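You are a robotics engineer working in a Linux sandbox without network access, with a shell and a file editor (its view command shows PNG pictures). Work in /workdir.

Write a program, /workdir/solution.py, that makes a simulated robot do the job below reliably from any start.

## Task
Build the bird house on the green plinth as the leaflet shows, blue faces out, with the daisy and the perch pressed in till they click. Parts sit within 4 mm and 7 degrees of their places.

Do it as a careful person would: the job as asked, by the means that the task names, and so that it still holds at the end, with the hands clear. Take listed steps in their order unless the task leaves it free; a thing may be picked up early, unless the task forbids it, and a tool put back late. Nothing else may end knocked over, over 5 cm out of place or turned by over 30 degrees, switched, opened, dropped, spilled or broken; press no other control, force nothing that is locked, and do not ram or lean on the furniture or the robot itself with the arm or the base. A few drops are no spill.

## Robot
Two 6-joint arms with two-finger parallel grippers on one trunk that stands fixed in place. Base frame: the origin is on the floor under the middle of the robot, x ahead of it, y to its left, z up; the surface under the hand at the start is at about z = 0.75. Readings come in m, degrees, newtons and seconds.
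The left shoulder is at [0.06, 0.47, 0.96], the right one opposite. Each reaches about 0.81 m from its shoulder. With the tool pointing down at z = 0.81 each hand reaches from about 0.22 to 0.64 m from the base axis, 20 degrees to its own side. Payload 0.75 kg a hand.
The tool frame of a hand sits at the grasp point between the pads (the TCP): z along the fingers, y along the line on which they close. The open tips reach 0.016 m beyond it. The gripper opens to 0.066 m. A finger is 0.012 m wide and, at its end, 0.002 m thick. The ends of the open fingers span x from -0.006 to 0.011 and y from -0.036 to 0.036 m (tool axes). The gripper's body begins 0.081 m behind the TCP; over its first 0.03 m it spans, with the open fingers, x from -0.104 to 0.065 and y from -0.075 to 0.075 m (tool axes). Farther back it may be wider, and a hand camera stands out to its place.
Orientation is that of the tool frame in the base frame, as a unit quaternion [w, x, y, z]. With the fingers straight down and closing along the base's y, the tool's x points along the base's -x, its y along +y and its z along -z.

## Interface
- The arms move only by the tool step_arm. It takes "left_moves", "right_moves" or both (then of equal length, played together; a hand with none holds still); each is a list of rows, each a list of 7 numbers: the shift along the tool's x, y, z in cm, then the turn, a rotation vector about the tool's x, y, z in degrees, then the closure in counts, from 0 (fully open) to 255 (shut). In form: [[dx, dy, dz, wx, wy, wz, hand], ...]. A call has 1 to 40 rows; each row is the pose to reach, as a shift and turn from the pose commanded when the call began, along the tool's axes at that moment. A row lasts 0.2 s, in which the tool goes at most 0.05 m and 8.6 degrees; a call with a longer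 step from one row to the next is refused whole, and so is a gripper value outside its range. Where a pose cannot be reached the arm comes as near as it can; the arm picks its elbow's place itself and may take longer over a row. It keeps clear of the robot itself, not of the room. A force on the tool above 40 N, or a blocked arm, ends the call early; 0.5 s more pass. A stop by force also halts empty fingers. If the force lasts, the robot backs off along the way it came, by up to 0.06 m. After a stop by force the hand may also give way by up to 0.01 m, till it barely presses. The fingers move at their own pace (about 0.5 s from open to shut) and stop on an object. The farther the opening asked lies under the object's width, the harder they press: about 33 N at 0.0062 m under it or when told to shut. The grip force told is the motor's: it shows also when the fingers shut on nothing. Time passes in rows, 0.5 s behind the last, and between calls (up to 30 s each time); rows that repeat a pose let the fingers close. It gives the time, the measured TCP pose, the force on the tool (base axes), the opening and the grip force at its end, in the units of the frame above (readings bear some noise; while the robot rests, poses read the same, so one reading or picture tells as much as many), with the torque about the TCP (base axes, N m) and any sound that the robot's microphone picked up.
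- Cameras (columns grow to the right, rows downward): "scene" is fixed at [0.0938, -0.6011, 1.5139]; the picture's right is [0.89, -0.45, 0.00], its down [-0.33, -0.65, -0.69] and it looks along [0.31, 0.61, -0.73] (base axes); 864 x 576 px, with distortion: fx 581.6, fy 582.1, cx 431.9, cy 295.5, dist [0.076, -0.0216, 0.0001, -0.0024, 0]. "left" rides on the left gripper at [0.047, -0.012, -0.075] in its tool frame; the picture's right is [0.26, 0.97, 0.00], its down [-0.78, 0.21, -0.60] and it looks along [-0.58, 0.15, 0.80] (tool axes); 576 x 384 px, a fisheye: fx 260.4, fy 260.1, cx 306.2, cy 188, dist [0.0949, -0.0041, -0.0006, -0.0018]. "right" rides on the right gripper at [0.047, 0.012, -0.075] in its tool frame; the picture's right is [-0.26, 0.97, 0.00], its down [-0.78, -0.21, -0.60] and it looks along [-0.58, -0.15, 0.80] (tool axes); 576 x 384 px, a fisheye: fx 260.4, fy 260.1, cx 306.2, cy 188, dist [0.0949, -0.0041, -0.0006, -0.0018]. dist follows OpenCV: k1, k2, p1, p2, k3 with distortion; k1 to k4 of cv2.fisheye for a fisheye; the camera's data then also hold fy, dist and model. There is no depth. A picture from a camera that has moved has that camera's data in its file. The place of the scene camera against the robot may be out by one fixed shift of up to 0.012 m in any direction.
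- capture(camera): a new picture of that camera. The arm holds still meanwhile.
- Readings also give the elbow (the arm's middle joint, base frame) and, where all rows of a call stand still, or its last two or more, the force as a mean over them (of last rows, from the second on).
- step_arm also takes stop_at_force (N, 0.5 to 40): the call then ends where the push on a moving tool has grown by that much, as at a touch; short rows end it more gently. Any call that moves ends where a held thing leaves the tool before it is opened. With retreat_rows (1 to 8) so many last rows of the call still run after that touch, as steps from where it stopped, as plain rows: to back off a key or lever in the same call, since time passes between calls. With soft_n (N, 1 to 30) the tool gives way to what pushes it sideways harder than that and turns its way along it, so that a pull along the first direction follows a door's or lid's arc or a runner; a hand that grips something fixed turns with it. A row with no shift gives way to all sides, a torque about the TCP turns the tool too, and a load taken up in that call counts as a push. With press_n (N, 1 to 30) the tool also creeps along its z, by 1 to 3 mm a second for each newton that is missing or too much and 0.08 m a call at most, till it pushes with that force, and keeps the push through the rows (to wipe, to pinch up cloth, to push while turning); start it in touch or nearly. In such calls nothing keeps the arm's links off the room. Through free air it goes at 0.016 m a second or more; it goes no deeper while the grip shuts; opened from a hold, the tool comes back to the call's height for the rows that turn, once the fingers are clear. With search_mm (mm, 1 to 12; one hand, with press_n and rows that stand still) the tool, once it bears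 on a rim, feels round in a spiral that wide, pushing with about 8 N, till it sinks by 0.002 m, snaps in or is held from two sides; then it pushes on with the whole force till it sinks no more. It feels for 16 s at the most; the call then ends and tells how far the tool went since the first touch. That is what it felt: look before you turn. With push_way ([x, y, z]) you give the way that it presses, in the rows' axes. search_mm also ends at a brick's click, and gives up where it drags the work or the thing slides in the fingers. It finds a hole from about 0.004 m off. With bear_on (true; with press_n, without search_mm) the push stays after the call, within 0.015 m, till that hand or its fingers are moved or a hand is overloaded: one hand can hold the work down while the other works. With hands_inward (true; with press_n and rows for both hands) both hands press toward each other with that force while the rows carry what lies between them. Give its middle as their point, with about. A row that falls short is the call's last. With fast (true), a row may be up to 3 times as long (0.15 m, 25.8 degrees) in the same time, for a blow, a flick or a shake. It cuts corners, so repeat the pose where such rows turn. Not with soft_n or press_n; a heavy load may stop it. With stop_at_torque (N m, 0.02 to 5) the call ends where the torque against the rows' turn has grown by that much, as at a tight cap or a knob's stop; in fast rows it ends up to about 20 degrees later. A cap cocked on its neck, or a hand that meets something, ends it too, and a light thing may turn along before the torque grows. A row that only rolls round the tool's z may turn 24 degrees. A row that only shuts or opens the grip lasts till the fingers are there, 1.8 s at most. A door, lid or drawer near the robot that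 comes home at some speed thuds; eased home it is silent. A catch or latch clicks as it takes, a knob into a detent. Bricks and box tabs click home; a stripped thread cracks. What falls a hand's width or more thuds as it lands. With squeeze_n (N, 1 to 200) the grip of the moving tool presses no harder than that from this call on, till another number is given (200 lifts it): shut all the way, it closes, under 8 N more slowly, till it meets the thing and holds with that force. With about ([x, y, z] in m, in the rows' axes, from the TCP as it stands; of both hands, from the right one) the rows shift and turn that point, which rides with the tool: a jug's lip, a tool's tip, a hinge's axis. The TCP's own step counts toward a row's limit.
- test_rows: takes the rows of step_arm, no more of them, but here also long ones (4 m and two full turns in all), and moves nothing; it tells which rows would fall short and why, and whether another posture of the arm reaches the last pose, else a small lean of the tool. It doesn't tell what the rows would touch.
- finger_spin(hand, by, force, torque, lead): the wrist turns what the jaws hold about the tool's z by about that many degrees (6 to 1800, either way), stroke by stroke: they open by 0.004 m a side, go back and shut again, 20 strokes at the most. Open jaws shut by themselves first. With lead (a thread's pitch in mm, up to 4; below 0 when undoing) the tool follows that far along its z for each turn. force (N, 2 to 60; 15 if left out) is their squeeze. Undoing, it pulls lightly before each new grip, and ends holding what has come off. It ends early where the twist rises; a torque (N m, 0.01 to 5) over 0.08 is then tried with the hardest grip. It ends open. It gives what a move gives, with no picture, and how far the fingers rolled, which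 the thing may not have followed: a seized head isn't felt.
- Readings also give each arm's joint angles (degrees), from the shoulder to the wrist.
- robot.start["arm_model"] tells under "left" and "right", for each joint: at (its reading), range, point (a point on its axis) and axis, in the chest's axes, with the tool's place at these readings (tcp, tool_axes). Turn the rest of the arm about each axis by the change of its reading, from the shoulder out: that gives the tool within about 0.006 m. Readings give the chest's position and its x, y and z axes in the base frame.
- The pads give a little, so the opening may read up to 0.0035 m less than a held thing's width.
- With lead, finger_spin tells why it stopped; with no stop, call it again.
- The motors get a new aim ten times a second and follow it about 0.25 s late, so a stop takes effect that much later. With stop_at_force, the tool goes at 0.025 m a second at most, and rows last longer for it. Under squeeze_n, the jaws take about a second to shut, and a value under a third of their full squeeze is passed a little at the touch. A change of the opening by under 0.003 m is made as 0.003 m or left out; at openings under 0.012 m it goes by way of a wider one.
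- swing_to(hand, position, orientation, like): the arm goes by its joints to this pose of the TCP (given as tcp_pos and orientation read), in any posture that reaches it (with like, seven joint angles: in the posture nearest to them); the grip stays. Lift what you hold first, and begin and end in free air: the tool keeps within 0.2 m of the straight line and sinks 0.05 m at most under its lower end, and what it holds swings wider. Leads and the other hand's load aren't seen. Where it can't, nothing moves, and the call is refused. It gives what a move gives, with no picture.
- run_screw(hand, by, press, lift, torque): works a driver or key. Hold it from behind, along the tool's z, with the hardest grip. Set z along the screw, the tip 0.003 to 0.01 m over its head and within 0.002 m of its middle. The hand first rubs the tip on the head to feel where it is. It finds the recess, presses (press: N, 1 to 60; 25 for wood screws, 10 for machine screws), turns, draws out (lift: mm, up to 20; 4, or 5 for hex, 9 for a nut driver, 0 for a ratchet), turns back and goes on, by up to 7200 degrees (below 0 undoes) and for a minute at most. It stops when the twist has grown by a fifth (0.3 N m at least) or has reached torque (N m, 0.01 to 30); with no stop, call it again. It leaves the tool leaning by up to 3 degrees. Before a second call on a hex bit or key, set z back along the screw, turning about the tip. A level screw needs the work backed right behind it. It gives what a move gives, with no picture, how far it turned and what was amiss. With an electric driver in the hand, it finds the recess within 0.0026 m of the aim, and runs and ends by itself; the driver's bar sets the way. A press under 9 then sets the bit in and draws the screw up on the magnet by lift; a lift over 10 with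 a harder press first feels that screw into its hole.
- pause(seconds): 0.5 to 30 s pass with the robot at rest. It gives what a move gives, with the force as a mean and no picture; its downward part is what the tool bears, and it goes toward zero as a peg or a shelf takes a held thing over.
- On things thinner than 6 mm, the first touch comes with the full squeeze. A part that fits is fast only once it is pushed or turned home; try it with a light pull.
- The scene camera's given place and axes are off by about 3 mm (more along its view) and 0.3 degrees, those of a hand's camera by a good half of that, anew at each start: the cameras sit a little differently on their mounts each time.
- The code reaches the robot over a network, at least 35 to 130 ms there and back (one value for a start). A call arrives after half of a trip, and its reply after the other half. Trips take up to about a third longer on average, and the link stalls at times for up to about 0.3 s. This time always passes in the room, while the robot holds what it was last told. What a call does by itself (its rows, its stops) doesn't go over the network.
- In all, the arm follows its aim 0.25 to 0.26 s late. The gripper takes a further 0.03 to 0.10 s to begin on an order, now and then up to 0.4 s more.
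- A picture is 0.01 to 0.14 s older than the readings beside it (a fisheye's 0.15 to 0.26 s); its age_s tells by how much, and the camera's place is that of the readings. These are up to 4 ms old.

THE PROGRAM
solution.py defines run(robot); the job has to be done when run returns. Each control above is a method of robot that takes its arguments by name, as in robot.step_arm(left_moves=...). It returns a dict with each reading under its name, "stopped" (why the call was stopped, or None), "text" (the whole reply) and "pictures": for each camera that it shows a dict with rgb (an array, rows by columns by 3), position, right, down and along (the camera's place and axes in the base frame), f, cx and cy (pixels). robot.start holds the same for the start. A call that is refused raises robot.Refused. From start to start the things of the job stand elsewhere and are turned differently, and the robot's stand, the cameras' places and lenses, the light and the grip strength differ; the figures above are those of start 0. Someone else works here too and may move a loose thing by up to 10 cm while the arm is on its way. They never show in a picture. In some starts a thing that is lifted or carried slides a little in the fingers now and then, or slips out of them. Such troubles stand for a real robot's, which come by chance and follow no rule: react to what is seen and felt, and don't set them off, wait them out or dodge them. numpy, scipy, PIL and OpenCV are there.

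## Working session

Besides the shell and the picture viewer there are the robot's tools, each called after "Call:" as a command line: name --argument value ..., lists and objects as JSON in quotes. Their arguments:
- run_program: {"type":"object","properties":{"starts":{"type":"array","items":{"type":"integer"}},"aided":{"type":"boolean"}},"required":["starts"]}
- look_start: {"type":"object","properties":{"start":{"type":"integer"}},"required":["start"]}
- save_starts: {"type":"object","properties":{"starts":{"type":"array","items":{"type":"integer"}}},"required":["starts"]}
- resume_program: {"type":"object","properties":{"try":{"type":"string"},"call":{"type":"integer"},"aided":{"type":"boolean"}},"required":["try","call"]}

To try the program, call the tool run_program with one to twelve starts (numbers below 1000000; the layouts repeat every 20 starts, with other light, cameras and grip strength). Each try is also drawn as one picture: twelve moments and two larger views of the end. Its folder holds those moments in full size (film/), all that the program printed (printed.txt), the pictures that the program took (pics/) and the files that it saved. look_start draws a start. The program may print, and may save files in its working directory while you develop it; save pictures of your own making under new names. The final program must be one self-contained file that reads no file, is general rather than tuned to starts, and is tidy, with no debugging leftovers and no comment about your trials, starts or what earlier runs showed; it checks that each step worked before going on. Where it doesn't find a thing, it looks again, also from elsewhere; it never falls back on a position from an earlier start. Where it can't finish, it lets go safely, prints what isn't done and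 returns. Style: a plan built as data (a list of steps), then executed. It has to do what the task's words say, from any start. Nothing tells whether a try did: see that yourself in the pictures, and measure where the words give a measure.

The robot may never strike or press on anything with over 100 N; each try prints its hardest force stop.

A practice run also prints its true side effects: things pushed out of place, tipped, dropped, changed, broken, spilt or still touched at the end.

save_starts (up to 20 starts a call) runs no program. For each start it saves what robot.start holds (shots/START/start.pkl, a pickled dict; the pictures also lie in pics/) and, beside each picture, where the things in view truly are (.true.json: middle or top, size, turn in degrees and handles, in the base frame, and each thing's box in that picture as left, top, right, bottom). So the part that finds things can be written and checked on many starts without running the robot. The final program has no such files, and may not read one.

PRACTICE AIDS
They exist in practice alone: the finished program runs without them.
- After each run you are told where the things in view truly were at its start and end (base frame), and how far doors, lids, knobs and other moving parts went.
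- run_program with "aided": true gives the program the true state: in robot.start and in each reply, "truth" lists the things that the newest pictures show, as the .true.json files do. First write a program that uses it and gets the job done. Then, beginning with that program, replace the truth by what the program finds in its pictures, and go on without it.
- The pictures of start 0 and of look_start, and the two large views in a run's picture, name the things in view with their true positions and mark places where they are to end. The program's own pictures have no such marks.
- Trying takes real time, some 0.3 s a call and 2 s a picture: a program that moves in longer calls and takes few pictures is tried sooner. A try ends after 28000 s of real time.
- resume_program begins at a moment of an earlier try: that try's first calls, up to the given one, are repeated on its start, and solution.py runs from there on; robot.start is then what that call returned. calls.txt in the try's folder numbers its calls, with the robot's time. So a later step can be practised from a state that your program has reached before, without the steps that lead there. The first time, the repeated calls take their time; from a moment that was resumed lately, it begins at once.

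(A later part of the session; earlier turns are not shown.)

```bash
cd /workdir && cat src/40* src/50* src/60* src/65*
```

```text
# -------------------------------------------------------------------------------------- estimation

def spread(shifts, turns):
    """Six standard deviations, from millimetres and degrees."""
    return np.r_[np.broadcast_to(shifts, 3) * MM, np.broadcast_to(turns, 3) * DEG]


class Belief:
    """A Kalman filter over the errors of all members. Each member keeps its own mean."""

    def __init__(self):
        self.covariance = np.zeros((0, 0))
        self.members = []

    def enlist(self, member, deviations):
        start = len(self.covariance)
        self.covariance = np.pad(self.covariance, (0, len(deviations)))
        self.covariance[start:, start:] = np.diag(np.square(deviations))
        self.members.append(member)
        return slice(start, len(self.covariance))

    def relation(self, eye, thing):
        """A thing's pose as seen from another, that pose's Jacobian and its covariance."""
        T = thing.pose()
        rows = adjoint(inverse(T)) @ (thing.jacobian() - eye.jacobian())
        return inverse(eye.pose()) @ T, rows, rows @ self.covariance @ rows.T

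    def update(self, eye, thing, measured, information, gradient=np.zeros(6)):
        total = np.zeros(len(self.covariance))
        for _ in range(5):
            expected, rows, covariance = self.relation(eye, thing)
            gain = self.covariance @ rows.T @ np.linalg.inv(np.eye(6) + information @ covariance)
            error = twist(inverse(measured) @ expected) - rows @ total
            step = gain @ (gradient - information @ error) - total
            total += step
            for member in self.members:
                member.correct(step[member.index])
            if np.abs(step).max() < 2e-3:
                break
        self.covariance -= gain @ information @ rows @ self.covariance
        self.covariance = (self.covariance + self.covariance.T) / 2


class Frame:
    """A pose that is estimated against its parent, or against the robot's base if it has none."""

    def __init__(self, belief, parent=None, local=SAME, deviations=np.zeros(6)):
        self.belief, self.parent, self.local = belief, parent, local
        self.index = belief.enlist(self, deviations)

    def pose(self):
        return self.parent.pose() @ self.local if self.parent else self.local

    def jacobian(self):
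        rows = self.parent.jacobian() if self.parent else np.zeros((6, len(self.belief.covariance)))
        rows[:, self.index] += adjoint(self.pose())
        return rows

    def correct(self, step):
        self.local = self.local @ motion(step)

    def fade(self, kept):
        self.belief.covariance[self.index] *= kept
        self.belief.covariance[:, self.index] *= kept

    def loosen(self, deviations, axes=None):
        """Allows for an unseen move, along and about the given axes or else its own."""
        into = np.eye(6) if axes is None else adjoint(inverse(self.pose()) @ axes)
        self.belief.covariance[self.index, self.index] += into * np.square(deviations) @ into.T

    def put(self, parent, T, deviations, axes=None):
        """Starts afresh at pose T in the base frame."""
        self.parent, self.local = parent, inverse(parent.pose()) @ T if parent else T
        self.fade(0)
        self.loosen(deviations, axes)
# ------------------------------------------------------------------------------ the arms' geometry

UPPER_ARM, FOREARM, HAND = np.array([0.05955, 0, 0.3]), 0.3, 0.1997
JOINT_AXES = np.array([Z, Y, Y, Z, Y, Z])
JOINT_PLACES = np.array([0 * Z, 0 * Z, UPPER_ARM, FOREARM * Z, 0 * Z, HAND * Z])
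# The working range keeps off the joints' stops, the stretched elbow and the straight wrist.
LOWEST = np.array([-100, -80, 32, -150, 14, -166]) * DEG
HIGHEST = np.array([100, 62, 165, 150, 119, 166]) * DEG
WIDEST = 0.066


def draw_finger(side):
    """A finger in the tool's frame, with its pad in the plane y = 0."""
    blade = [(16, 0, 8, 0, 2), (6, -5, 11, 0.8, 6.5), (-42, -23, 21, 6, 26), (-56, -24, 21, 7.5, 26)]
    root = [(-37, 0, 22, 5.5, 24), (-46, -24, 29, 6.5, 26), (-56, -24, 27, 7.5, 26), (-74, -20, 21, 7.5, 26)]
    finger = Shape(5)
    for sections in (blade, root):
        finger.solid(np.array([(x, side * y, z) for z, *xy in sections for x, y in product(xy[:2], xy[2:])]))
    return finger.done()


def draw_palm(side):
    palm = Shape(12).block(rectangle(0, 0, 42, 152), -100, -78).block(rectangle(-12, 0, 52, 44), -138, -86)
    return palm.block(rectangle(-70, 0, 68, 44), -143, -104).block(rectangle(44, 15 * side, 44, 24), -95, -71).done()


FINGERS = draw_finger(1), draw_finger(-1)
WRIST = Shape(18).block(rectangle(0, 0, 58, 58), -22, 66).done()
LOWER_LINK = Shape(22).block(rectangle(0, 0, 60, 64), -30, 300).done()
UPPER_LINK = Shape(30).block(rectangle(15, 0, 100, 80), -100, 330).done()


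class Linkage:
    """An arm's kinematics, and how its joints truly stand for what they read."""

    def __init__(self, belief, shoulder):
        self.belief, self.shoulder = belief, np.array(shoulder)
        self.palm = draw_palm(-np.sign(shoulder[1]))
        self.read = np.zeros(6)
        self.errors = np.zeros(12)
        self.index = belief.enlist(self, np.r_[np.full(6, 2.0), 0, 0.1, 0.1, 0.3, 0.3, 0] * DEG)

    def links(self, joints):
        """The frame after each joint; the last is the tool's."""
        T, frames = shift(self.shoulder), []
        for i, (axis, place) in enumerate(zip(JOINT_AXES, JOINT_PLACES)):
            T = T @ shift(place) @ turn(axis, joints[..., i])
            frames.append(T)
        return frames

    def tool(self, joints):
        return self.links(joints)[-1]

    def solve(self, T):
        """The joint angles for tool poses, NaN where the wrist is out of reach."""
        x, y, z = np.moveaxis(T[..., :3, 3] - HAND * T[..., :3, 2] - self.shoulder, -1, 0)
        upper, kink = length(UPPER_ARM), np.arctan2(UPPER_ARM[0], UPPER_ARM[2])
        cosine = (x * x + y * y + z * z - upper ** 2 - FOREARM ** 2) / (2 * upper * FOREARM)
        bend = np.arccos(np.clip(cosine, -1, 1))
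        waist = np.arctan2(y, x)
        lift = np.arctan2(np.hypot(x, y), z) - np.arctan2(FOREARM * np.sin(bend), upper + FOREARM * np.cos(bend))
        W = turn(Y, -lift - bend) @ turn(Z, -waist) @ T
        joints = np.stack([waist, lift - kink, bend + kink, np.arctan2(W[..., 1, 2], W[..., 0, 2]),
                           np.arccos(W[..., 2, 2].clip(-1, 1)), np.arctan2(W[..., 2, 1], -W[..., 2, 0])], -1)
        return np.where((np.abs(cosine) < 1)[..., None], joints, np.nan)

    def screws(self, joints):
        """The twist about the base frame's origin that each joint gives, in columns."""
        return np.array([adjoint(T)[:, 3:] @ axis for T, axis in zip(self.links(joints), JOINT_AXES)]).T

    def weight(self, joints):
        """The torque that the arm's weight puts on each joint."""
        frames, torques = self.links(joints), np.zeros(np.shape(joints))
        for link, place, newtons in ((1, UPPER_ARM / 2, 8), (2, FOREARM * Z / 2, 8), (5, -0.11 * Z, 9)):
            centre = carry(frames[link], place[None])[..., 0, :]
            for i, T in enumerate(frames[:link + 1]):
                torques[..., i] += (np.cross(centre - T[..., :3, 3], -newtons * Z) * (T[..., :3, :3] @ JOINT_AXES[i])).sum(-1)
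        return torques

    def excess(self, joints):
        """How far the joints stand beyond their readings: each has an offset, and bends under weight."""
        return self.errors[:6] + self.errors[6:] * self.weight(joints)

    def note(self, T):
        self.read = self.solve(T)
        self.effects = np.c_[np.eye(6), np.diag(self.weight(self.read))]

    def joints(self):
        return self.read + self.effects @ self.errors

    def pose(self):
        return self.tool(self.joints())

    def jacobian(self):
        rows = np.zeros((6, len(self.belief.covariance)))
        rows[:, self.index] = self.screws(self.joints()) @ self.effects
        return rows

    def correct(self, step):
        self.errors = self.errors + step

    def hand_pieces(self, T, opening):
        return [(self.palm, T)] + [(finger, T @ shift(np.multiply.outer(side * opening / 2, Y)))
                                   for finger, side in zip(FINGERS, (1, -1))]

    def pieces(self, joints, opening):
        """The arm's shapes with their poses."""
        frames = self.links(joints)
        return self.hand_pieces(frames[5], opening) + [
            (WRIST, frames[4]), (LOWER_LINK, frames[2]), (UPPER_LINK, frames[1])]
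# ------------------------------------------------------------------------------------ moving an arm

JOINT_STIFFNESS = np.array([66, 280, 280, 62, 140, 50])
FRICTION_LAG = np.array([0.11, 0.28, 0.13, 0.11, 0.11, 0.14]) * DEG
LAG_PER_TORQUE = 0.068 * DEG
SAG_PER_TORQUE = np.array([0, 0.145, 0.125, 0.75, 0.2, 0]) * DEG
MODEL_ERROR = spread(0.7, 0.15)
LONGEST_LEAD = 0.064
PAD_GIVE = 1.1 * MM
PAD = np.array([3, 0, 6]) * MM


class Arm:
    """One arm: its readings, its command, and the estimated frames of its hand and camera.

    The joints are springs with friction. Commands lead the way by what the friction holds back, and
    lie beyond the wanted pose by what it takes to push.
    """

    def __init__(self, scene, name):
        self.scene, self.name, belief, start = scene, name, scene.belief, scene.robot.start
        self.linkage = Linkage(belief, np.add(start["arm_model"][name]["point"][1], start["chest position"]))
        self.hand = Frame(belief, self.linkage, SAME, MODEL_ERROR)
        self.cast = None
        self.lens = View(start["pictures"][name], np.zeros(2))
        self.closure = 0
        self.load, self.grip = None, None
        self.adrift = True
        self.trim = np.zeros(6)
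        self.note(start)
        self.command = self.reading
        mount = inverse(self.reading) @ camera_reading(start["pictures"][name])
        self.camera = Frame(belief, self.hand, mount, spread([1.2, 1.2, 2.2], 0.2))

    def note(self, reply):
        """Takes in a reply's readings. What was learnt of the hand's local error fades as it travels."""
        before, self.reply = self.linkage.read, reply
        self.reading = pose(Rotation.from_quat(np.roll(reply[f"{self.name}_orientation"], -1)).as_matrix(),
                            reply[f"{self.name}_tcp_pos"])
        self.opening, self.force = reply[f"{self.name}_width"], np.array(reply[f"{self.name}_ft_force"])
        self.linkage.note(self.reading)
        travel = length(self.linkage.read - before)
        kept = np.exp(-travel / (40 * DEG)) * (0.97 if travel > 0.3 * DEG else 0.998)
        self.trim *= kept ** 2
        self.hand.local = motion(kept * twist(self.hand.local))
        self.hand.fade(kept)
        self.hand.loosen(MODEL_ERROR * np.sqrt(1 - kept ** 2))

    def joints(self):
        return self.linkage.solve(self.hand.pose())

    def empty(self):
        return self.opening < 2 * MM

    def pieces(self):
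        return self.linkage.pieces(self.joints(), self.opening)

    def anchor(self):
        """Makes the commanded pose a known one; rows count from it. In a tight spot that has to wait."""
        self.command, self.adrift = self.linkage.tool(self.holding(self.linkage.read)), True
        quaternion = np.roll(Rotation.from_matrix(self.command[:3, :3]).as_quat(), 1)
        with suppress(Trouble):
            self.scene.call("swing_to", hand=self.name, position=self.command[:3, 3].tolist(),
                            orientation=quaternion.tolist(), like=self.reply[f"{self.name}_joint angles"])
            self.adrift = False

    def send(self, aims, **options):
        """Commands joint angles, a row each, with rows added where the steps are too long."""
        if not np.isfinite(aims).all():
            raise Trouble(f"the {self.name} arm does not reach that far")
        poses = [self.command]
        for T in self.linkage.tool(np.array(aims)):
            way, angle = apart(poses[-1], T)
            poses += list(between(poses[-1], T, int(max(way / 0.048, angle / (8.4 * DEG))) + 1))
        for chunk in np.array_split(poses[1:], (len(poses) + 19) // 21):
            steps = twist(inverse(self.command) @ chunk)
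            rows = np.c_[steps[:, :3] * 100, steps[:, 3:] / DEG].tolist()
            self.scene.call("step_arm", **{f"{self.name}_moves": [[*row, self.closure] for row in rows]}, **options)
            self.command = chunk[-1]
            if self.reply["stopped"] or "out of reach" in self.reply["text"]:
                reason = self.reply["stopped"] or "out of reach"
                for arm in self.scene.arms:
                    arm.anchor()
                raise Trouble(f"the {self.name} arm was held up: {reason}")
            if self.load and self.empty():
                raise Trouble(f"the {self.load.kind} slipped out of the fingers")

    def to_readings(self, joints):
        """What the joints will read when they truly stand so."""
        joints = self.linkage.solve(self.linkage.tool(joints) @ inverse(self.hand.local))
        return joints - self.linkage.excess(joints - self.linkage.excess(joints))

    def holding(self, readings):
        """The command that holds the joints at these readings."""
        return readings - SAG_PER_TORQUE * self.linkage.weight(readings) + self.trim

    def give(self, joints, force, point):
        """How far the command has to lie beyond the joints for a force at a point."""
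        give = self.linkage.screws(joints).T @ np.r_[force, np.cross(point, force)] / JOINT_STIFFNESS
        most = LONGEST_LEAD / max(0.56, length((point - self.linkage.shoulder)[:2]))
        return give.clip(-most, most)

    def follow(self, joints, push=0.0, relax=True):
        """Goes through true joint angles, a row each, and comes to rest. A push is given as from give."""
        wanted = self.to_readings(joints)
        lag, aims = np.zeros(6), []
        for q, step in zip(wanted, np.diff(wanted, axis=0, prepend=[self.linkage.read])):
            most = FRICTION_LAG + LAG_PER_TORQUE * np.abs(self.linkage.weight(q))
            lag = np.clip(lag + 12 * step, -most, most)
            aims.append(self.holding(q) + lag)
        aims = np.array(aims) + push
        self.send([*aims, aims[-1], aims[-1], *([self.holding(wanted[-1])] if relax else [])])
        return wanted[-1] - self.linkage.read

    def line(self, T, step=0.015):
        """True joint angles along the straight way to a hand pose."""
        way, angle = apart(self.hand.pose(), T)
        return self.linkage.solve(between(self.hand.pose(), T, int(max(way, angle * 0.15) / step) + 1))

    def move(self, T, step=0.015, within=np.inf, point=PAD):
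        """Goes straight to a hand pose, and corrects until a point of the hand is near enough or meets something."""
        free, left = self.force, self.follow(self.line(T, step))
        for _ in range(4):
            short, = carry(T, point[None]) - carry(self.hand.pose(), point[None])
            if length(short) < within:
                break
            if (free - self.force) @ unit(short) > 10:
                return self.ease()
            self.trim += 0.7 * np.clip(left, -0.4 * DEG, 0.4 * DEG)
            left = self.follow(self.line(T))

    def press(self, poses, force):
        """Moves the load through poses, pushing with a force at its foot."""
        joints = self.linkage.solve(np.array(poses) @ inverse(self.load.local))
        pushes = [self.give(q, force, T[:3, 3]) for q, T in zip(joints, poses)]
        self.follow(joints, np.array(pushes), relax=False)

    def bear(self, force):
        """Pushes with the pads from where the hand is."""
        joints = self.joints()
        self.follow(np.array([joints] * 2), self.give(joints, force, carry(self.hand.pose(), PAD[None])[0]), relax=False)

    def ease(self):
        """Stops pushing: the command goes to where the arm is."""
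        self.send([self.holding(self.linkage.read)] * 2)

    def set_opening(self, opening):
        self.closure = int(np.clip(round(255 * (1 - opening / WIDEST)), 0, 255))
        self.send([self.linkage.solve(self.command)] * 4)
# ---------------------------------------------------------------------------------- clear passages

FAR = 0.032
TABLE = Shape(500).block(rectangle(700, 0, 1000, 2400), -150, 0).done()
UNSEEN = Shape(500).block(rectangle(700, 0, 1000, 2400), 700, 940).block(rectangle(900, 0, 700, 2400), 700, 1050).done()
STREWN = Shape(500).block(rectangle(700, 0, 1000, 2400), 700, 778).done()
PEDESTAL = Shape(200).block(rectangle(-15, 0, 150, 150), -400, -20).done()
TRUNK = Shape(500).block(rectangle(0, 0, 390, 2000), 0, 855).done()


def clearance(movers, obstacles, least=-2 * MM):
    """The gap, from about least up to FAR, between (shape, stack of poses) pairs and (shape, pose) pairs."""
    count = max(len(poses) for _, poses in movers)
    gaps = np.full(count, FAR)
    for (shape, poses), (obstacle, T) in product(movers, obstacles):
        relative = np.broadcast_to(inverse(T) @ poses, (count, 4, 4))
        coarse = max(0, shape.spacing - 6) * 0.4 * MM
        rough = obstacle.distance(carry(relative, shape.middle[None]))[:, 0] - shape.radius - coarse
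        near = np.nonzero((rough < gaps) & (gaps > least))[0]
        for part in np.array_split(near, len(near) // 200 + 1):
            points = carry(relative[part], shape.skin)
            close = length(points - obstacle.middle) < obstacle.radius + FAR
            distances = np.full(close.shape, FAR + coarse)
            distances[close] = obstacle.distance(points[close])
            gaps[part] = np.minimum(gaps[part], distances.min(1, initial=np.inf) - coarse)
    return gaps


def outreach(joints):
    """How far the wrist lies ahead of the waist's axis. An arm must not pass over that axis."""
    lift, elbow = joints[..., 1], joints[..., 2]
    return UPPER_ARM[0] * np.cos(lift) + UPPER_ARM[2] * np.sin(lift) + FOREARM * np.sin(lift + elbow)


def strain(joints):
    """How awkward postures are; infinite outside the working range."""
    room = np.nan_to_num(np.minimum(joints - LOWEST, HIGHEST - joints), nan=-1)
    cost = np.exp(-np.abs(room) / (12 * DEG)).sum(-1) + 0.3 * np.nan_to_num(joints[..., 3]) ** 2
    return np.where((room > 0).all(-1), cost, np.inf)


class Passage:
    """The room that one arm has among obstacles. A load is a (shape, pose in the hand) pair."""

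    def __init__(self, arm, obstacles, opening, load=None):
        self.linkage, self.obstacles, self.opening, self.load = arm.linkage, obstacles, opening, load

    def gaps(self, joints):
        gaps = np.full(len(joints), -np.inf)
        able = outreach(joints) > 0.08
        if able.any():
            *hand, wrist, lower, upper = self.linkage.pieces(joints[able], (self.opening * np.ones(len(joints)))[able])
            if self.load:
                hand.append((self.load[0], hand[0][1] @ self.load[1]))
            gaps[able] = np.min([clearance([*hand, wrist, lower], [*self.obstacles, (TRUNK, SAME)]),
                                 clearance(hand, [lower]) + 0.012,
                                 clearance(hand, [upper, (PEDESTAL, shift(self.linkage.shoulder))]) - 0.002], axis=0)
        return gaps

    def steps(self, start, end, way=0.035, angle=7.5 * DEG):
        """Joint angles from start to end, without start, so that the tool's steps stay short."""
        poses = self.linkage.tool(np.linspace(start, end, 9))
        ways, angles = apart(poses[:-1], poses[1:])
        return np.linspace(start, end, int(8 * max(ways.max() / way, angles.max() / angle)) + 2)[1:]

    def way_out(self, joints):
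        """The joint angles along the straight way that gets out of a tight spot best, from these on."""
        T, ways = self.linkage.tool(joints), []
        for direction in [Z, *unit(np.array([*product((0, 1, -1), repeat=3)][1:])) @ T[:3, :3].T]:
            line = self.linkage.solve(shift(np.outer(np.arange(20) * 0.008, direction)) @ T)
            gaps, overrun = self.gaps(line), np.maximum(LOWEST - line, line - HIGHEST).max(1)
            gaps[~np.logical_and.accumulate((gaps > gaps[0] - MM) & (overrun < 8 * DEG))] = -np.inf
            ways.append((gaps.max() + MM * direction[2] * gaps.argmax(), line[:gaps.argmax() + 1]))
        return max(ways, key=lambda way: way[0])[1]

    def route(self, start, end, dice):
        """A clear way from one posture to another, or None."""
        if not np.isfinite(end).all():
            return None
        if (way := self.direct_route(start, end, dice, 0.018)) is not None:
            return way
        out, back = self.way_out(start), self.way_out(end)
        for margin in (0.018, 0.009):
            if (way := self.direct_route(out[-1], back[-1], dice, margin)) is not None:
                return np.r_[out, way, back[::-1]]
        return None

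    def direct_route(self, start, end, dice, margin):
        """A clear way in joint space, straight or by way of one or two other postures. A load is kept low."""
        ends = self.gaps(np.array([start, end]))

        def clear(*corners):
            joints = np.concatenate([self.steps(a, b, 0.015, 4 * DEG) for a, b in zip(corners, corners[1:])])
            near = [gap - 2 * MM + 0.03 * length(joints - q) for gap, q in zip(ends, (start, end))]
            return (self.gaps(joints) > np.minimum(margin, np.minimum(*near))).all()

        def detours(q, scatter):
            lifted = self.linkage.solve(shift(np.outer([0.05, 0.1, 0.16], Z)) @ self.linkage.tool(q))
            joints = np.r_[lifted, q + dice.normal(size=(60, 6)) * scatter * DEG]
            joints = joints[np.isfinite(strain(joints))]
            return joints[self.gaps(joints) > margin]

        def over(rise):
            places = self.linkage.tool(np.array([start, end]))[:, :3, 3] - self.linkage.shoulder
            lifts = (places[:, 2].min() + rise - places[:, 2]).clip(0) / length(places[:, :2])
            return start, *([start, end] - np.outer(lifts, np.eye(6)[1])), end

        def corners():
            yield start, end
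            for rise in np.arange(0.03, 0.3, 0.03) if self.load else ():
                if clear(*over(rise)):
                    yield over(rise + 0.015)
            for scatter in (15, 30, 50):
                middles = np.r_[detours((start + end) / 2, scatter), detours(start, scatter), detours(end, scatter)]
                middles = middles[np.argsort(length(middles - start) + length(middles - end))]
                from_start, to_end = [], []
                for q in middles[:40]:
                    leaves, arrives = clear(start, q), clear(q, end)
                    if leaves and arrives:
                        yield start, q, end
                    from_start += [q] * int(leaves)
                    to_end += [q] * int(arrives)
                yield from ((start, a, b, end) for a, b in product(from_start[:6], to_end[:6]))

        for way in corners():
            if clear(*way):
                return np.concatenate([self.steps(a, b) for a, b in zip(way, way[1:])])
        return None
```

```bash
cd /workdir && cat src/70* src/72* src/74*
```

```text
# --------------------------------------------------------------------------------------- the scene

PARKED = np.array([0, -32, 128, 0, 70, 0]) * DEG
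# Things whose shape is only roughly drawn, and how near to them parts are sought.
ROUGH = {"leaflet": 0.016, "lamp": 0.004}
SIGHT = unit(np.array([0, -0.33, 1]))
LEVEL = np.array([1, 1, 0.01, 0.01, 0.01, 1])
# How far a touch moves a thing: in the fingers, on the table, and in a seat or rack.
SLIP = spread([1, 0.2, 1], [0.35, 1.5, 0.35])
SLIDE = spread(1.5, 0.7) * LEVEL
PLAY = spread([0.15, 0.15, 0.6], [0.4, 0.4, 0.3])


class Thing(Frame):
    """A thing on the table.

    Its agreement is the share of its edges that the latest pictures have shown. While it is held, its
    homes are the seats that it may drop into, beginning with the one that it was taken from. Once it is
    fitted, its rest is the pose that it should have on its base.
    """

    def __init__(self, belief, kind):
        super().__init__(belief)
        self.kind, self.shape, self.small = kind, SHAPES[kind], SHAPES[kind].size < 0.1
        self.known, self.agreement, self.homes, self.rest = False, 1.0, [], None

    def put(self, parent, T, deviations, axes=None):
        super().put(parent, T, deviations, axes)
        self.known, self.agreement, self.rest = True, 1.0, None

    def middle(self):
        return carry(self.pose(), self.shape.middle[None])[0]

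    def bases(self):
        """The things that this one sits in, from the lowest up."""
        return [*self.parent.bases(), self.parent] if isinstance(self.parent, Thing) else []

    def sink_back(self, kept=0.9):
        """A fitted part has only so much play. What was learnt of it fades toward its rest."""
        if self.rest is not None:
            self.local = self.rest @ motion(kept * twist(inverse(self.rest) @ self.local))
            self.fade(kept)

    def unsettle(self, times=1.0):
        """Allows for what a touch may have done."""
        if isinstance(self.parent.parent, Linkage):
            self.loosen(times * SLIP, self.parent.pose() @ shift(PAD))
        elif self.bases():
            self.loosen(times * PLAY)
        else:
            self.loosen(times * (spread(1, 1) if self.kind in RESTS else SLIDE))
        if self.kind == "daisy":
            self.loosen(times * spread(0, [0, 0, 2]))


class Photo:
    """A view that is kept for later, with the posture that it was taken in."""

    def __init__(self, scene, arm, view):
        self.arm, self.view, self.read = arm, view, arm.linkage.read
        self.matches = {}
        eye = inverse(arm.camera.pose())
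        self.hands = [(shape, eye @ T, grown) for shape, T, grown in scene.hands_in_sight(arm, arm.hand.pose())]

    def shows(self, thing):
        return bool(self.matches.get(thing) and self.matches[thing].good)

    def sight(self, screens):
        linkage = self.arm.linkage
        eye = inverse(linkage.tool(self.read + linkage.excess(self.read)) @ self.arm.camera.local)
        return self.view, eye, [(shape, eye @ T, grown) for shape, T, grown in screens] + self.hands


def shown(photos, *things):
    """Whether pictures bear out the pose of things that go together: one fit does, and the rest do not speak against it."""
    matches = [photo.matches[thing] for photo, thing in product(photos, things) if photo.matches.get(thing)]
    return any(match.good for match in matches) and sum(match.edges * (match.edge_share - 0.42) for match in matches) > 0


class Scene:
    """The arms and the things on the table, as far as the pictures have shown them."""

    def __init__(self, robot):
        self.robot, self.belief = robot, Belief()
        self.arms = [Arm(self, name) for name in ("left", "right")]
        self.table = Frame(self.belief, None, shift(TABLE_HEIGHT * Z), spread([0, 0, 2], 0))
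        self.things = []
        self.unseen = [(UNSEEN, SAME)]
        self.dice = np.random.default_rng(0)
        self.clicks = 0

    def call(self, control, **arguments):
        try:
            reply = getattr(self.robot, control)(**arguments)
        except self.robot.Refused as refusal:
            raise Trouble(f"the robot refused a move: {refusal}") from refusal
        self.clicks += any(sound in str(reply.get("heard")) for sound in ("click", "snap"))
        for arm in self.arms:
            arm.note(reply)

    def add(self, kind):
        self.things.append(Thing(self.belief, kind))
        return self.things[-1]

    def all(self, kind):
        return [thing for thing in self.things if thing.kind == kind]

    def riders(self, base):
        """The things that sit in another, or in one of those."""
        near = [thing for thing in self.things if thing.parent is base]
        return near + [rider for thing in near for rider in self.riders(thing)]

    def other(self, arm):
        return self.arms[arm is self.arms[0]]

    def holder(self):
        return next((arm for arm in self.arms if arm.load), None)

    def fixtures(self, *left_out):
        """What stands on the table, and the table itself."""
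        return [(thing.shape, thing.pose()) for thing in self.things if thing.known and thing not in left_out
                and not any(thing is arm.load for arm in self.arms)] + [(TABLE, self.table.pose())] + self.unseen

    def passage(self, arm, *left_out):
        other = self.other(arm)
        carried = [(other.load.shape, other.load.pose())] if other.load not in (None, *left_out) else []
        return Passage(arm, self.fixtures(*left_out) + other.pieces() + carried, arm.opening,
                       arm.load and (arm.load.shape, arm.load.local))

    def go(self, arm, joints):
        """Brings an arm to a posture. The other arm makes way, unless it has hold of something."""
        if joints is not PARKED and not self.other(arm).grip:
            self.park(self.other(arm))
        way = self.passage(arm).route(arm.joints(), joints, self.dice)
        if way is None:
            raise Trouble(f"the {arm.name} arm has no clear way")
        arm.follow(way)
        if arm.adrift:
            arm.anchor()
            arm.move(arm.linkage.tool(joints))

    def park(self, arm):
        if length(arm.joints() - PARKED) > 5 * DEG:
            self.go(arm, PARKED)

    def open_hand(self, arm, opening=WIDEST):
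        """Sets the opening of an empty hand, which first gets out of a tight spot."""
        room = Passage(arm, self.passage(arm).obstacles, np.linspace(0, WIDEST, 6))
        if room.gaps(np.tile(arm.joints(), (6, 1))).min() < 0.01:
            self.park(arm)
        arm.set_opening(opening)

    def in_sight(self, *left_out):
        """The known things as screens: (shape, pose, by how much it is grown)."""
        return [(thing.shape, thing.pose(), -0.3 * MM) for thing in self.things if thing.known and thing not in left_out]

    def hands_in_sight(self, arm, hand):
        fingers = [(shape, T, 0.7 * MM) for shape, T in arm.linkage.hand_pieces(hand, arm.opening)[1:]]
        return fingers + [(shape, T, 1.5 * MM) for shape, T in self.other(arm).pieces()]

    def screens(self, arm, thing, hand=None):
        """Everything that may hide a thing from an arm's camera, now or from another pose of the hand."""
        hand = arm.hand.pose() if hand is None else hand
        screens = self.in_sight(thing, arm.load) + self.hands_in_sight(arm, hand)
        if arm.load not in (None, thing):
            screens.append((arm.load.shape, hand @ arm.load.local, -0.3 * MM))
        eye = inverse(hand @ arm.camera.local)
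        return [(shape, eye @ T, grown) for shape, T, grown in screens]

    def face(self, arm, point, distance, things=(), before=(), places=None, reserved=(), steep=1.5):
        """Brings a camera to where it sees things or places about a point well, in a direction unlike those before.

        The arm stays out of reserved room, which is given as (shape, pose) pairs.
        """
        if arm.closure and not arm.grip:
            self.open_hand(arm)
        count, dice = 4000, self.dice
        toward = unit(dice.normal(size=(count, 3)) * [1, 1, 0.6] - 1.2 * Z)
        across = unit(np.cross(toward, dice.normal(size=(count, 3))))
        eyes = pose(np.stack([across, np.cross(toward, across), toward], -1),
                    point - toward * distance * dice.uniform(0.9, 1.25, (count, 1)))
        sights = unit(SIGHT + dice.normal(size=(count, 3)) * [0.15, 0.05, 0])
        joints = arm.linkage.solve(eyes @ turn(np.cross(sights, Z)) @ inverse(arm.camera.local))
        cost = strain(joints) + 0.25 * length(joints - arm.joints()) + steep * toward[:, 2]
        cost += sum(3 * np.exp((toward @ direction - 1) / 0.08) for direction in before)
        best = np.argsort(cost)[:min(300, np.isfinite(cost).sum())]
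        best = best[self.passage(arm).gaps(joints[best]) > 0.025]
        best = best[Passage(arm, reserved, arm.opening).gaps(joints[best]) > 0.02][:30]
        for i, thing in product(best, things):
            hand = arm.linkage.tool(joints[i])
            M = inverse(hand @ arm.camera.local) @ thing.pose()
            seen = arm.lens.outline(thing.shape, M, self.screens(arm, thing, hand), gap=8)[0]
            cost[i] -= 1.5 * np.log(3 + np.exp(-length(carry(thing.pose(), seen) - point) / 0.1).sum())
        for i in () if places is None else best:
            hand = arm.linkage.tool(joints[i])
            seen = arm.lens.visible(carry(inverse(hand @ arm.camera.local), places), self.screens(arm, None, hand))
            cost[i] -= 5 * seen.mean()
        for i in best[np.argsort(cost[best])][:3]:
            way = self.passage(arm).route(arm.joints(), joints[i], dice)
            if way is not None:
                arm.follow(way)
                return toward[i]
        if distance < 0.4:
            return self.face(arm, point, 1.3 * distance, things, before, places, reserved, steep)
        raise Trouble(f"the {arm.name} camera finds no place to look from")

    def observe(self, arms, doubtful=()):
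        """Takes a picture with each arm and tracks all things of exact shape. The doubtful are sought more widely."""
        self.call("pause", seconds=1)
        photos = [Photo(self, arm, View(self.robot.capture(camera=arm.name)["pictures"][arm.name], arm.cast)) for arm in arms]
        doubtful = [each for thing in doubtful for each in (*thing.bases(), thing)]
        for thing in dict.fromkeys(doubtful + self.things):
            if thing.known and thing.kind not in ROUGH:
                if thing in doubtful:
                    self.seek(photos, thing)
                for photo in photos:
                    if thing not in photo.matches:
                        self.learn(photo, thing, self.match(photo, thing))
        return photos

    def seek(self, photos, thing):
        """Doubts a thing's place more and more till it shows plainly. Keeps the best fit and the doubt that it took."""
        sure, fits = self.belief.covariance, []
        shaky = [thing] + [base for base in thing.bases() if not shown(photos, base)]
        for penalty, doubt in enumerate((0, 3, 8)):
            self.belief.covariance = sure.copy()
            for each in shaky:
                each.unsettle(doubt)
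            matches = [(photo, match) for photo in photos if (match := self.match(photo, thing))]
            fits += [(match.score - penalty, photo, match, self.belief.covariance) for photo, match in matches if match.good]
            if fits and sum(match.edges * (0.65 - match.edge_share) for _, match in matches) < 3:
                break
        self.belief.covariance = sure
        if fits:
            _, photo, match, self.belief.covariance = max(fits, key=lambda fit: fit[0])
            self.learn(photo, thing, match)

    def match(self, photo, thing):
        """Fits a thing near where it is expected."""
        view, shape = photo.view, thing.shape
        expected, _, covariance = self.belief.relation(photo.arm.camera, thing)
        screens, gap = self.screens(photo.arm, thing), 2 if shape.round else 4
        points = view.outline(shape, expected, screens, 2 * gap)[0]
        if len(points) < 8:
            return None
        covariance = covariance + np.diag(spread(0.02, 0.01) ** 2)

        def guesses(count):
            return expected @ motion(self.dice.multivariate_normal(np.zeros(6), covariance, count))

        blur, starts = np.percentile(length(view.project(carry(guesses(40), points)).std(0)), 80), [expected]
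        if blur > 2.5:
            starts += [*shortlist(shape, guesses(int(min(200 * blur, 5000)) + 500), [(view, SAME, screens)], 4, 0.003 + 0.04 * shape.size)]
        reaches = (5, 3.5, 2.5, 2) if blur > 1.2 else (3, 2)
        return max((view.fit(shape, M, expected, covariance, screens, reaches, gap) for M in starts), key=lambda match: match.score)

    def learn(self, photo, thing, match):
        photo.matches[thing] = match
        if match:
            thing.agreement += (match.edge_share - thing.agreement) * match.edges / (match.edges + 250)
        if match and match.good:
            self.belief.update(photo.arm.camera, thing, match.pose, match.information, match.gradient)
# -------------------------------------------------------------------------------- looking for things

QUARTERS = turn(Z, np.arange(4) * 90 * DEG)
# How each loose part can rest on a level surface, and after how many degrees it looks the same.
RESTS = {
    "roof": ([SAME], 180),
    "daisy": ([SAME, turn(X, np.pi)], 45),
    "perch": ([UPRIGHT], 360),
    "post": ([SAME, *UPRIGHT @ QUARTERS], 360),
    **{kind: ([UPRIGHT, UPRIGHT.T], 360) for kind in ("wall", "plain gable", "drilled gable", "fence")},
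}
# After a fall, the roof may also lie on a side or an end, or lean on something.
TUMBLED = {**RESTS, "roof": ([*turn(Y, np.linspace(0, np.pi, 8)), UPRIGHT], 360)}
PERCH_BLOCK = shift(np.array([120, -66, 16]) * MM)
TABLE_EDGE = 0.2


def ground(scene, thing, centre, reach, step):
    """A grid of the places within reach of a centre where a thing could lie."""
    xy = centre[:2] + np.array([*product(*(np.arange(-r, r, step) for r in np.broadcast_to(reach, 2)))])
    places = np.c_[xy, np.full(len(xy), scene.table.pose()[2, 3])]
    heights, tops = np.r_[1:40:2, 42:100:5] * MM, np.zeros(len(xy))
    for other in scene.things if thing.kind in RESTS else ():
        if other.known and other is not thing:
            gaps = other.shape.distance(carry(inverse(other.pose()), places[:, None] + heights[:, None] * Z))
            top = np.where(gaps < ROUGH[other.kind] * thing.small, np.inf, 0) if other.kind in ROUGH else (gaps < 0) * (heights + MM)
            tops = np.maximum(tops, top.max(1))
    return (places + tops.clip(0, 1)[:, None] * Z)[(tops < 0.035) & (xy[:, 0] > TABLE_EDGE)]


def foot(shape, T):
    """The point under a shape's middle, at the height of its lowest point."""
    return np.r_[carry(T, shape.middle[None])[0, :2], carry(T, shape.skin)[:, 2].min()]


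def resting_poses(scene, thing, centre, reach):
    """The ways in which a thing may rest within reach of a centre, and how far off the best may be."""
    rests, period = (TUMBLED if thing.parent else RESTS).get(thing.kind, ([SAME], 360))
    step = 0.003 + 0.06 * thing.shape.size
    angle = min(15 * DEG, 1.5 * step / thing.shape.size)
    centred = [shift(-foot(thing.shape, T)) @ T for T in rests]
    turns = (turn(Z, np.arange(0, period * DEG, angle))[:, None] @ np.array(centred)).reshape(-1, 4, 4)
    poses = (shift(ground(scene, thing, centre, reach, step))[:, None] @ turns).reshape(-1, 4, 4)
    deviations = np.r_[step / 2, step / 2, 0.002, 8 * DEG, 8 * DEG, angle / 2]
    return poses, deviations * (1 if thing.kind in RESTS else LEVEL)


def axes_of(shape, T):
    """The base frame's axes, at the middle of a shape."""
    return shift(carry(T, shape.middle[None])[..., 0, :])


def evidence(shape, T, deviations, sights):
    """Fits a shape near pose T in several pictures: the total score, and the poses of the good fits."""
    into = adjoint(inverse(T) @ axes_of(shape, T))
    covariance = into * np.square(deviations + spread(1.5, 0.4)) @ into.T
    fits = [(view.fit(shape, eye @ T, eye @ T, covariance, screens, (5, 3.5, 2.5, 2)), eye) for view, eye, screens in sights]
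    good = sorted((fit for fit in fits if fit[0].good), key=lambda fit: -fit[0].score)
    return sum(match.score for match, _ in fits), [inverse(eye) @ match.pose for match, eye in good]


def search(scene, thing, photos, centre, reach, shape=None):
    """The places where pictures seem to show a thing at rest, as (score, good fits), the best first."""
    shape = shape or thing.shape
    poses, deviations = resting_poses(scene, thing, centre, reach)
    if not len(poses):
        return []
    sights = [photo.sight(scene.in_sight(thing)) for photo in photos]

    def scatter(poses, times=1):
        axes = axes_of(shape, poses)
        return axes @ motion(scene.dice.normal(size=(len(poses), 6)) * deviations * times) @ inverse(axes) @ poses

    def weigh(T):
        score, fits = evidence(shape, T, deviations, sights)
        again = evidence(shape, fits[0], deviations, sights) if 0 < len(fits) < len(sights) else (score, fits)
        return again if again[0] > score else (score, fits)

    poses = np.r_[poses, scatter(np.repeat(poses, 15000 // len(poses), 0), 2)]
    guesses = [*shortlist(shape, poses, sights, 24 if thing.small else 8, 0.012 + 0.03 * shape.size, scatter)]
    guesses += [board.pose() @ PERCH_BLOCK for board in scene.all("right board") if thing.kind == "perch"]
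    places = []
    for score, fits in sorted(map(weigh, guesses), key=lambda find: -find[0]):
        if fits and all(apart(fits[0], other[0], shape.middle)[0] > shape.size for _, other in places):
            places.append((score, fits))
    return places


def set_down(scene, thing, T, doubt=3):
    """Notes that a thing rests at about pose T. A loose part may lie askew on an edge."""
    thing.homes = []
    if thing.shape.round:
        T = T @ turn(Z, np.arctan2(-T[2, 0], T[2, 1]))
    if thing.kind in RESTS:
        thing.put(scene.table, T, spread(doubt, doubt * 0.05 / thing.shape.size), axes_of(thing.shape, T))
    else:
        flat = shift([*T[:2, 3], scene.table.pose()[2, 3]]) @ turn(Z, heading(T))
        thing.put(scene.table, flat, spread(doubt, doubt / 2) * LEVEL)


def look_round(scene, point, distance, count, things=(), arm=None, places=None, doubtful=()):
    """Pictures from several sides of things or places about a point, by default with the nearer arm."""
    arm, before, photos = arm or scene.arms[int(point[1] < 0)], [], []
    scene.park(scene.other(arm))
    for _ in range(count):
        before.append(scene.face(arm, point, distance, things, before, places))
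        photos += scene.observe([arm], doubtful)
    return photos


def look_further(scene, thing, photos, centre, reach):
    """Pictures of the places that the pictures so far show least."""
    places = ground(scene, thing, centre, reach, 0.02) + 0.008 * Z
    if not len(places):
        raise Trouble(f"the {thing.kind} is off the table")
    looks, distance = np.zeros(len(places)), 0.17 + 14 * thing.shape.size ** 2
    for view, eye, screens in (photo.sight(scene.in_sight(thing)) for photo in photos):
        points = carry(eye, places)
        looks += view.visible(points, screens) * np.minimum(1, (1.25 * distance / length(points)) ** 3)
    near = length(places[:, None] - places) < 0.08
    need = 0.4 ** looks * np.exp(-length(places[:, :2] - centre[:2]) / np.max(reach))
    best = np.argmax(near @ need * scene.dice.uniform(0.7, 1, len(places)))
    wanted = scene.dice.choice(places, 60, p=need * near[best] / (need @ near[best]))
    return look_round(scene, wanted.mean(0), distance, 2, places=wanted)


def locate(scene, thing, centre, reach, photos=(), shape=None):
    """Finds a thing on the table, if need be with more pictures. A small one is then seen from close by."""
    photos, thing.known, refuted = list(photos), False, []
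    for attempt in range(10):
        if attempt or not photos:
            photos += look_further(scene, thing, photos, centre, reach)
        latest = photos[-2 if thing.small and attempt else -8:]
        finds = [(score, fits, carry(fits[0], thing.shape.middle[None])[0])
                 for score, fits in search(scene, thing, latest, centre, reach, shape) if score > 2.5]
        for score, fits, middle in [find for find in finds if sum(length(find[2] - place) < 0.02 for place in refuted) < 2][:2]:
            if thing.small:
                close = look_round(scene, middle, 0.11 + thing.shape.size, 3, places=carry(fits[0], thing.shape.spots[::8]))
                score, fits = (search(scene, thing, close, middle, 0.015) or [(0, [])])[0]
                refuted += [middle] * (2 if score < 5 else 1)
            if score > 8 and len(fits) > 1:
                return set_down(scene, thing, fits[0])
    raise Trouble(f"the {thing.kind} is nowhere to be seen")
# ------------------------------------------------------------------------------------ the first look

def at(x, y, z, degrees=0):
    return shift(np.array([x, y, z]) * MM) @ turn(Z, degrees * DEG)


WORKPLACE = np.array([0.4, 0, TABLE_HEIGHT])
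PANELS = ("wall", "wall", "drilled gable", "plain gable")
RACKS = {"left board": [("post", at(*xy, 13)) for xy in POST_RACK] + [("wall", at(*xy, 13)) for xy in PANEL_RACK],
         "right board": [("fence", at(*xy, 13)) for xy in FENCE_RACK]}


def calibrate(scene, arm, plinth):
    """Learns the arm's errors and the light's hue from views of the plinth, which is found on the way."""
    before, photos = [], []
    for attempt in range(10):
        point = plinth.middle() if plinth.known else WORKPLACE + scene.dice.normal(size=3) * [0.02, 0.04, 0] * attempt
        before.append(scene.face(arm, point, 0.36, [plinth] * plinth.known, before[-3:]))
        photo, = scene.observe([arm])
        if not plinth.known:
            for score, fits in search(scene, plinth, [photo], point, 0.2)[:1]:
                if score > 7:
                    set_down(scene, plinth, fits[0], doubt=25)
                    scene.learn(photo, plinth, scene.match(photo, plinth))
        if photo.shows(plinth) and photo.matches[plinth].edges > 120:
            cells = photo.view.patches(plinth.shape, photo.matches[plinth].pose, scene.screens(arm, plinth))[0]
            arm.cast = np.median(photo.view.hues[cells], axis=0) - PAINTS[GREEN][:2]
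            photos.append(photo)
        if len(photos) == 3:
            return photos
    raise Trouble(f"the {arm.name} camera does not see the plinth")


def tell_apart(scene, photos, board, parts, places, turns):
    """Settles which of the parts stands at which place of a rack, and which way round."""
    scores = {}
    for (i, place), kind in product(enumerate(places), {part.kind for part in parts}):
        sights = [photo.sight(scene.in_sight(parts[i])) for photo in photos]
        tries = [(evidence(SHAPES[kind], board.pose() @ place @ T, spread(0.5, 1.5), sights)[0], T) for T in turns]
        scores[i, kind] = max(tries, key=lambda scored: scored[0])
    best = max(permutations(parts), key=lambda order: sum(scores[i, part.kind][0] for i, part in enumerate(order)))
    for i, part in enumerate(best):
        part.put(board, board.pose() @ places[i] @ scores[i, part.kind][1], spread(0.5, [2.5, 1, 1]))


def survey(scene):
    """Finds the plinth, then everything around it."""
    for arm in scene.arms:
        arm.anchor()
    for arm in scene.arms:
        scene.park(arm)
    scene.things, scene.unseen = [], [(UNSEEN, SAME)]
    plinth, (left, right), photos = scene.add("plinth"), scene.arms, {}
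    for arm, side in ((left, 1), (right, -1)):
        scene.park(scene.other(arm))
        photos[arm] = calibrate(scene, arm, plinth)
        photos[arm] += look_round(scene, plinth.middle() + 0.28 * side * Y, 0.36, 3, arm=arm)
    photos[right] += look_round(scene, plinth.middle() + [0.13, -0.45, 0], 0.4, 2, arm=right)
    centre, boards = plinth.middle(), {}
    locate(scene, scene.add("roof"), centre - 0.25 * Y, 0.2, photos[right])
    for arm, side, (kind, rack) in zip(scene.arms, (1, -1), RACKS.items()):
        board = boards[arm] = scene.add(kind)
        laden = board.shape.joined([(SHAPES[kind], T) for kind, T in rack])
        locate(scene, board, centre + 0.28 * side * Y, 0.13, photos[arm], laden)
        for (kind, T), panel in zip(rack, PANELS * 2):
            scene.add(panel if kind == "wall" else kind).put(board, board.pose() @ T, spread(0.5, [2.5, 1, 1]))
    for kind, offset in (("leaflet", (0.25, -0.23, 0)), ("lamp", (0.2, -0.55, 0))):
        thing = scene.add(kind)
        for _, fits in search(scene, thing, photos[right], centre + offset, 0.15)[:1]:
            set_down(scene, thing, fits[0])
    scene.unseen = [(STREWN, SAME), (SHAPES["perch"], boards[right].pose() @ PERCH_BLOCK)]
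    for kind, reach in (("daisy", 0.2), ("perch", 0.22)):
        locate(scene, scene.add(kind), boards[right].middle() - 0.06 * Y, reach, photos[right][-6:])
    scene.unseen = []
    board, places = boards[left], [T for _, T in RACKS["left board"]]
    parts = [thing for thing in scene.things if thing.parent is board]
    for which, turns in ((slice(0, 4), QUARTERS), (slice(4, 8), QUARTERS[::2])):
        middle = np.mean([part.middle() for part in parts[which]], axis=0)
        close = look_round(scene, middle, 0.2, 3, parts[which], left)
        tell_apart(scene, close, board, parts[which], places[which], turns)
```

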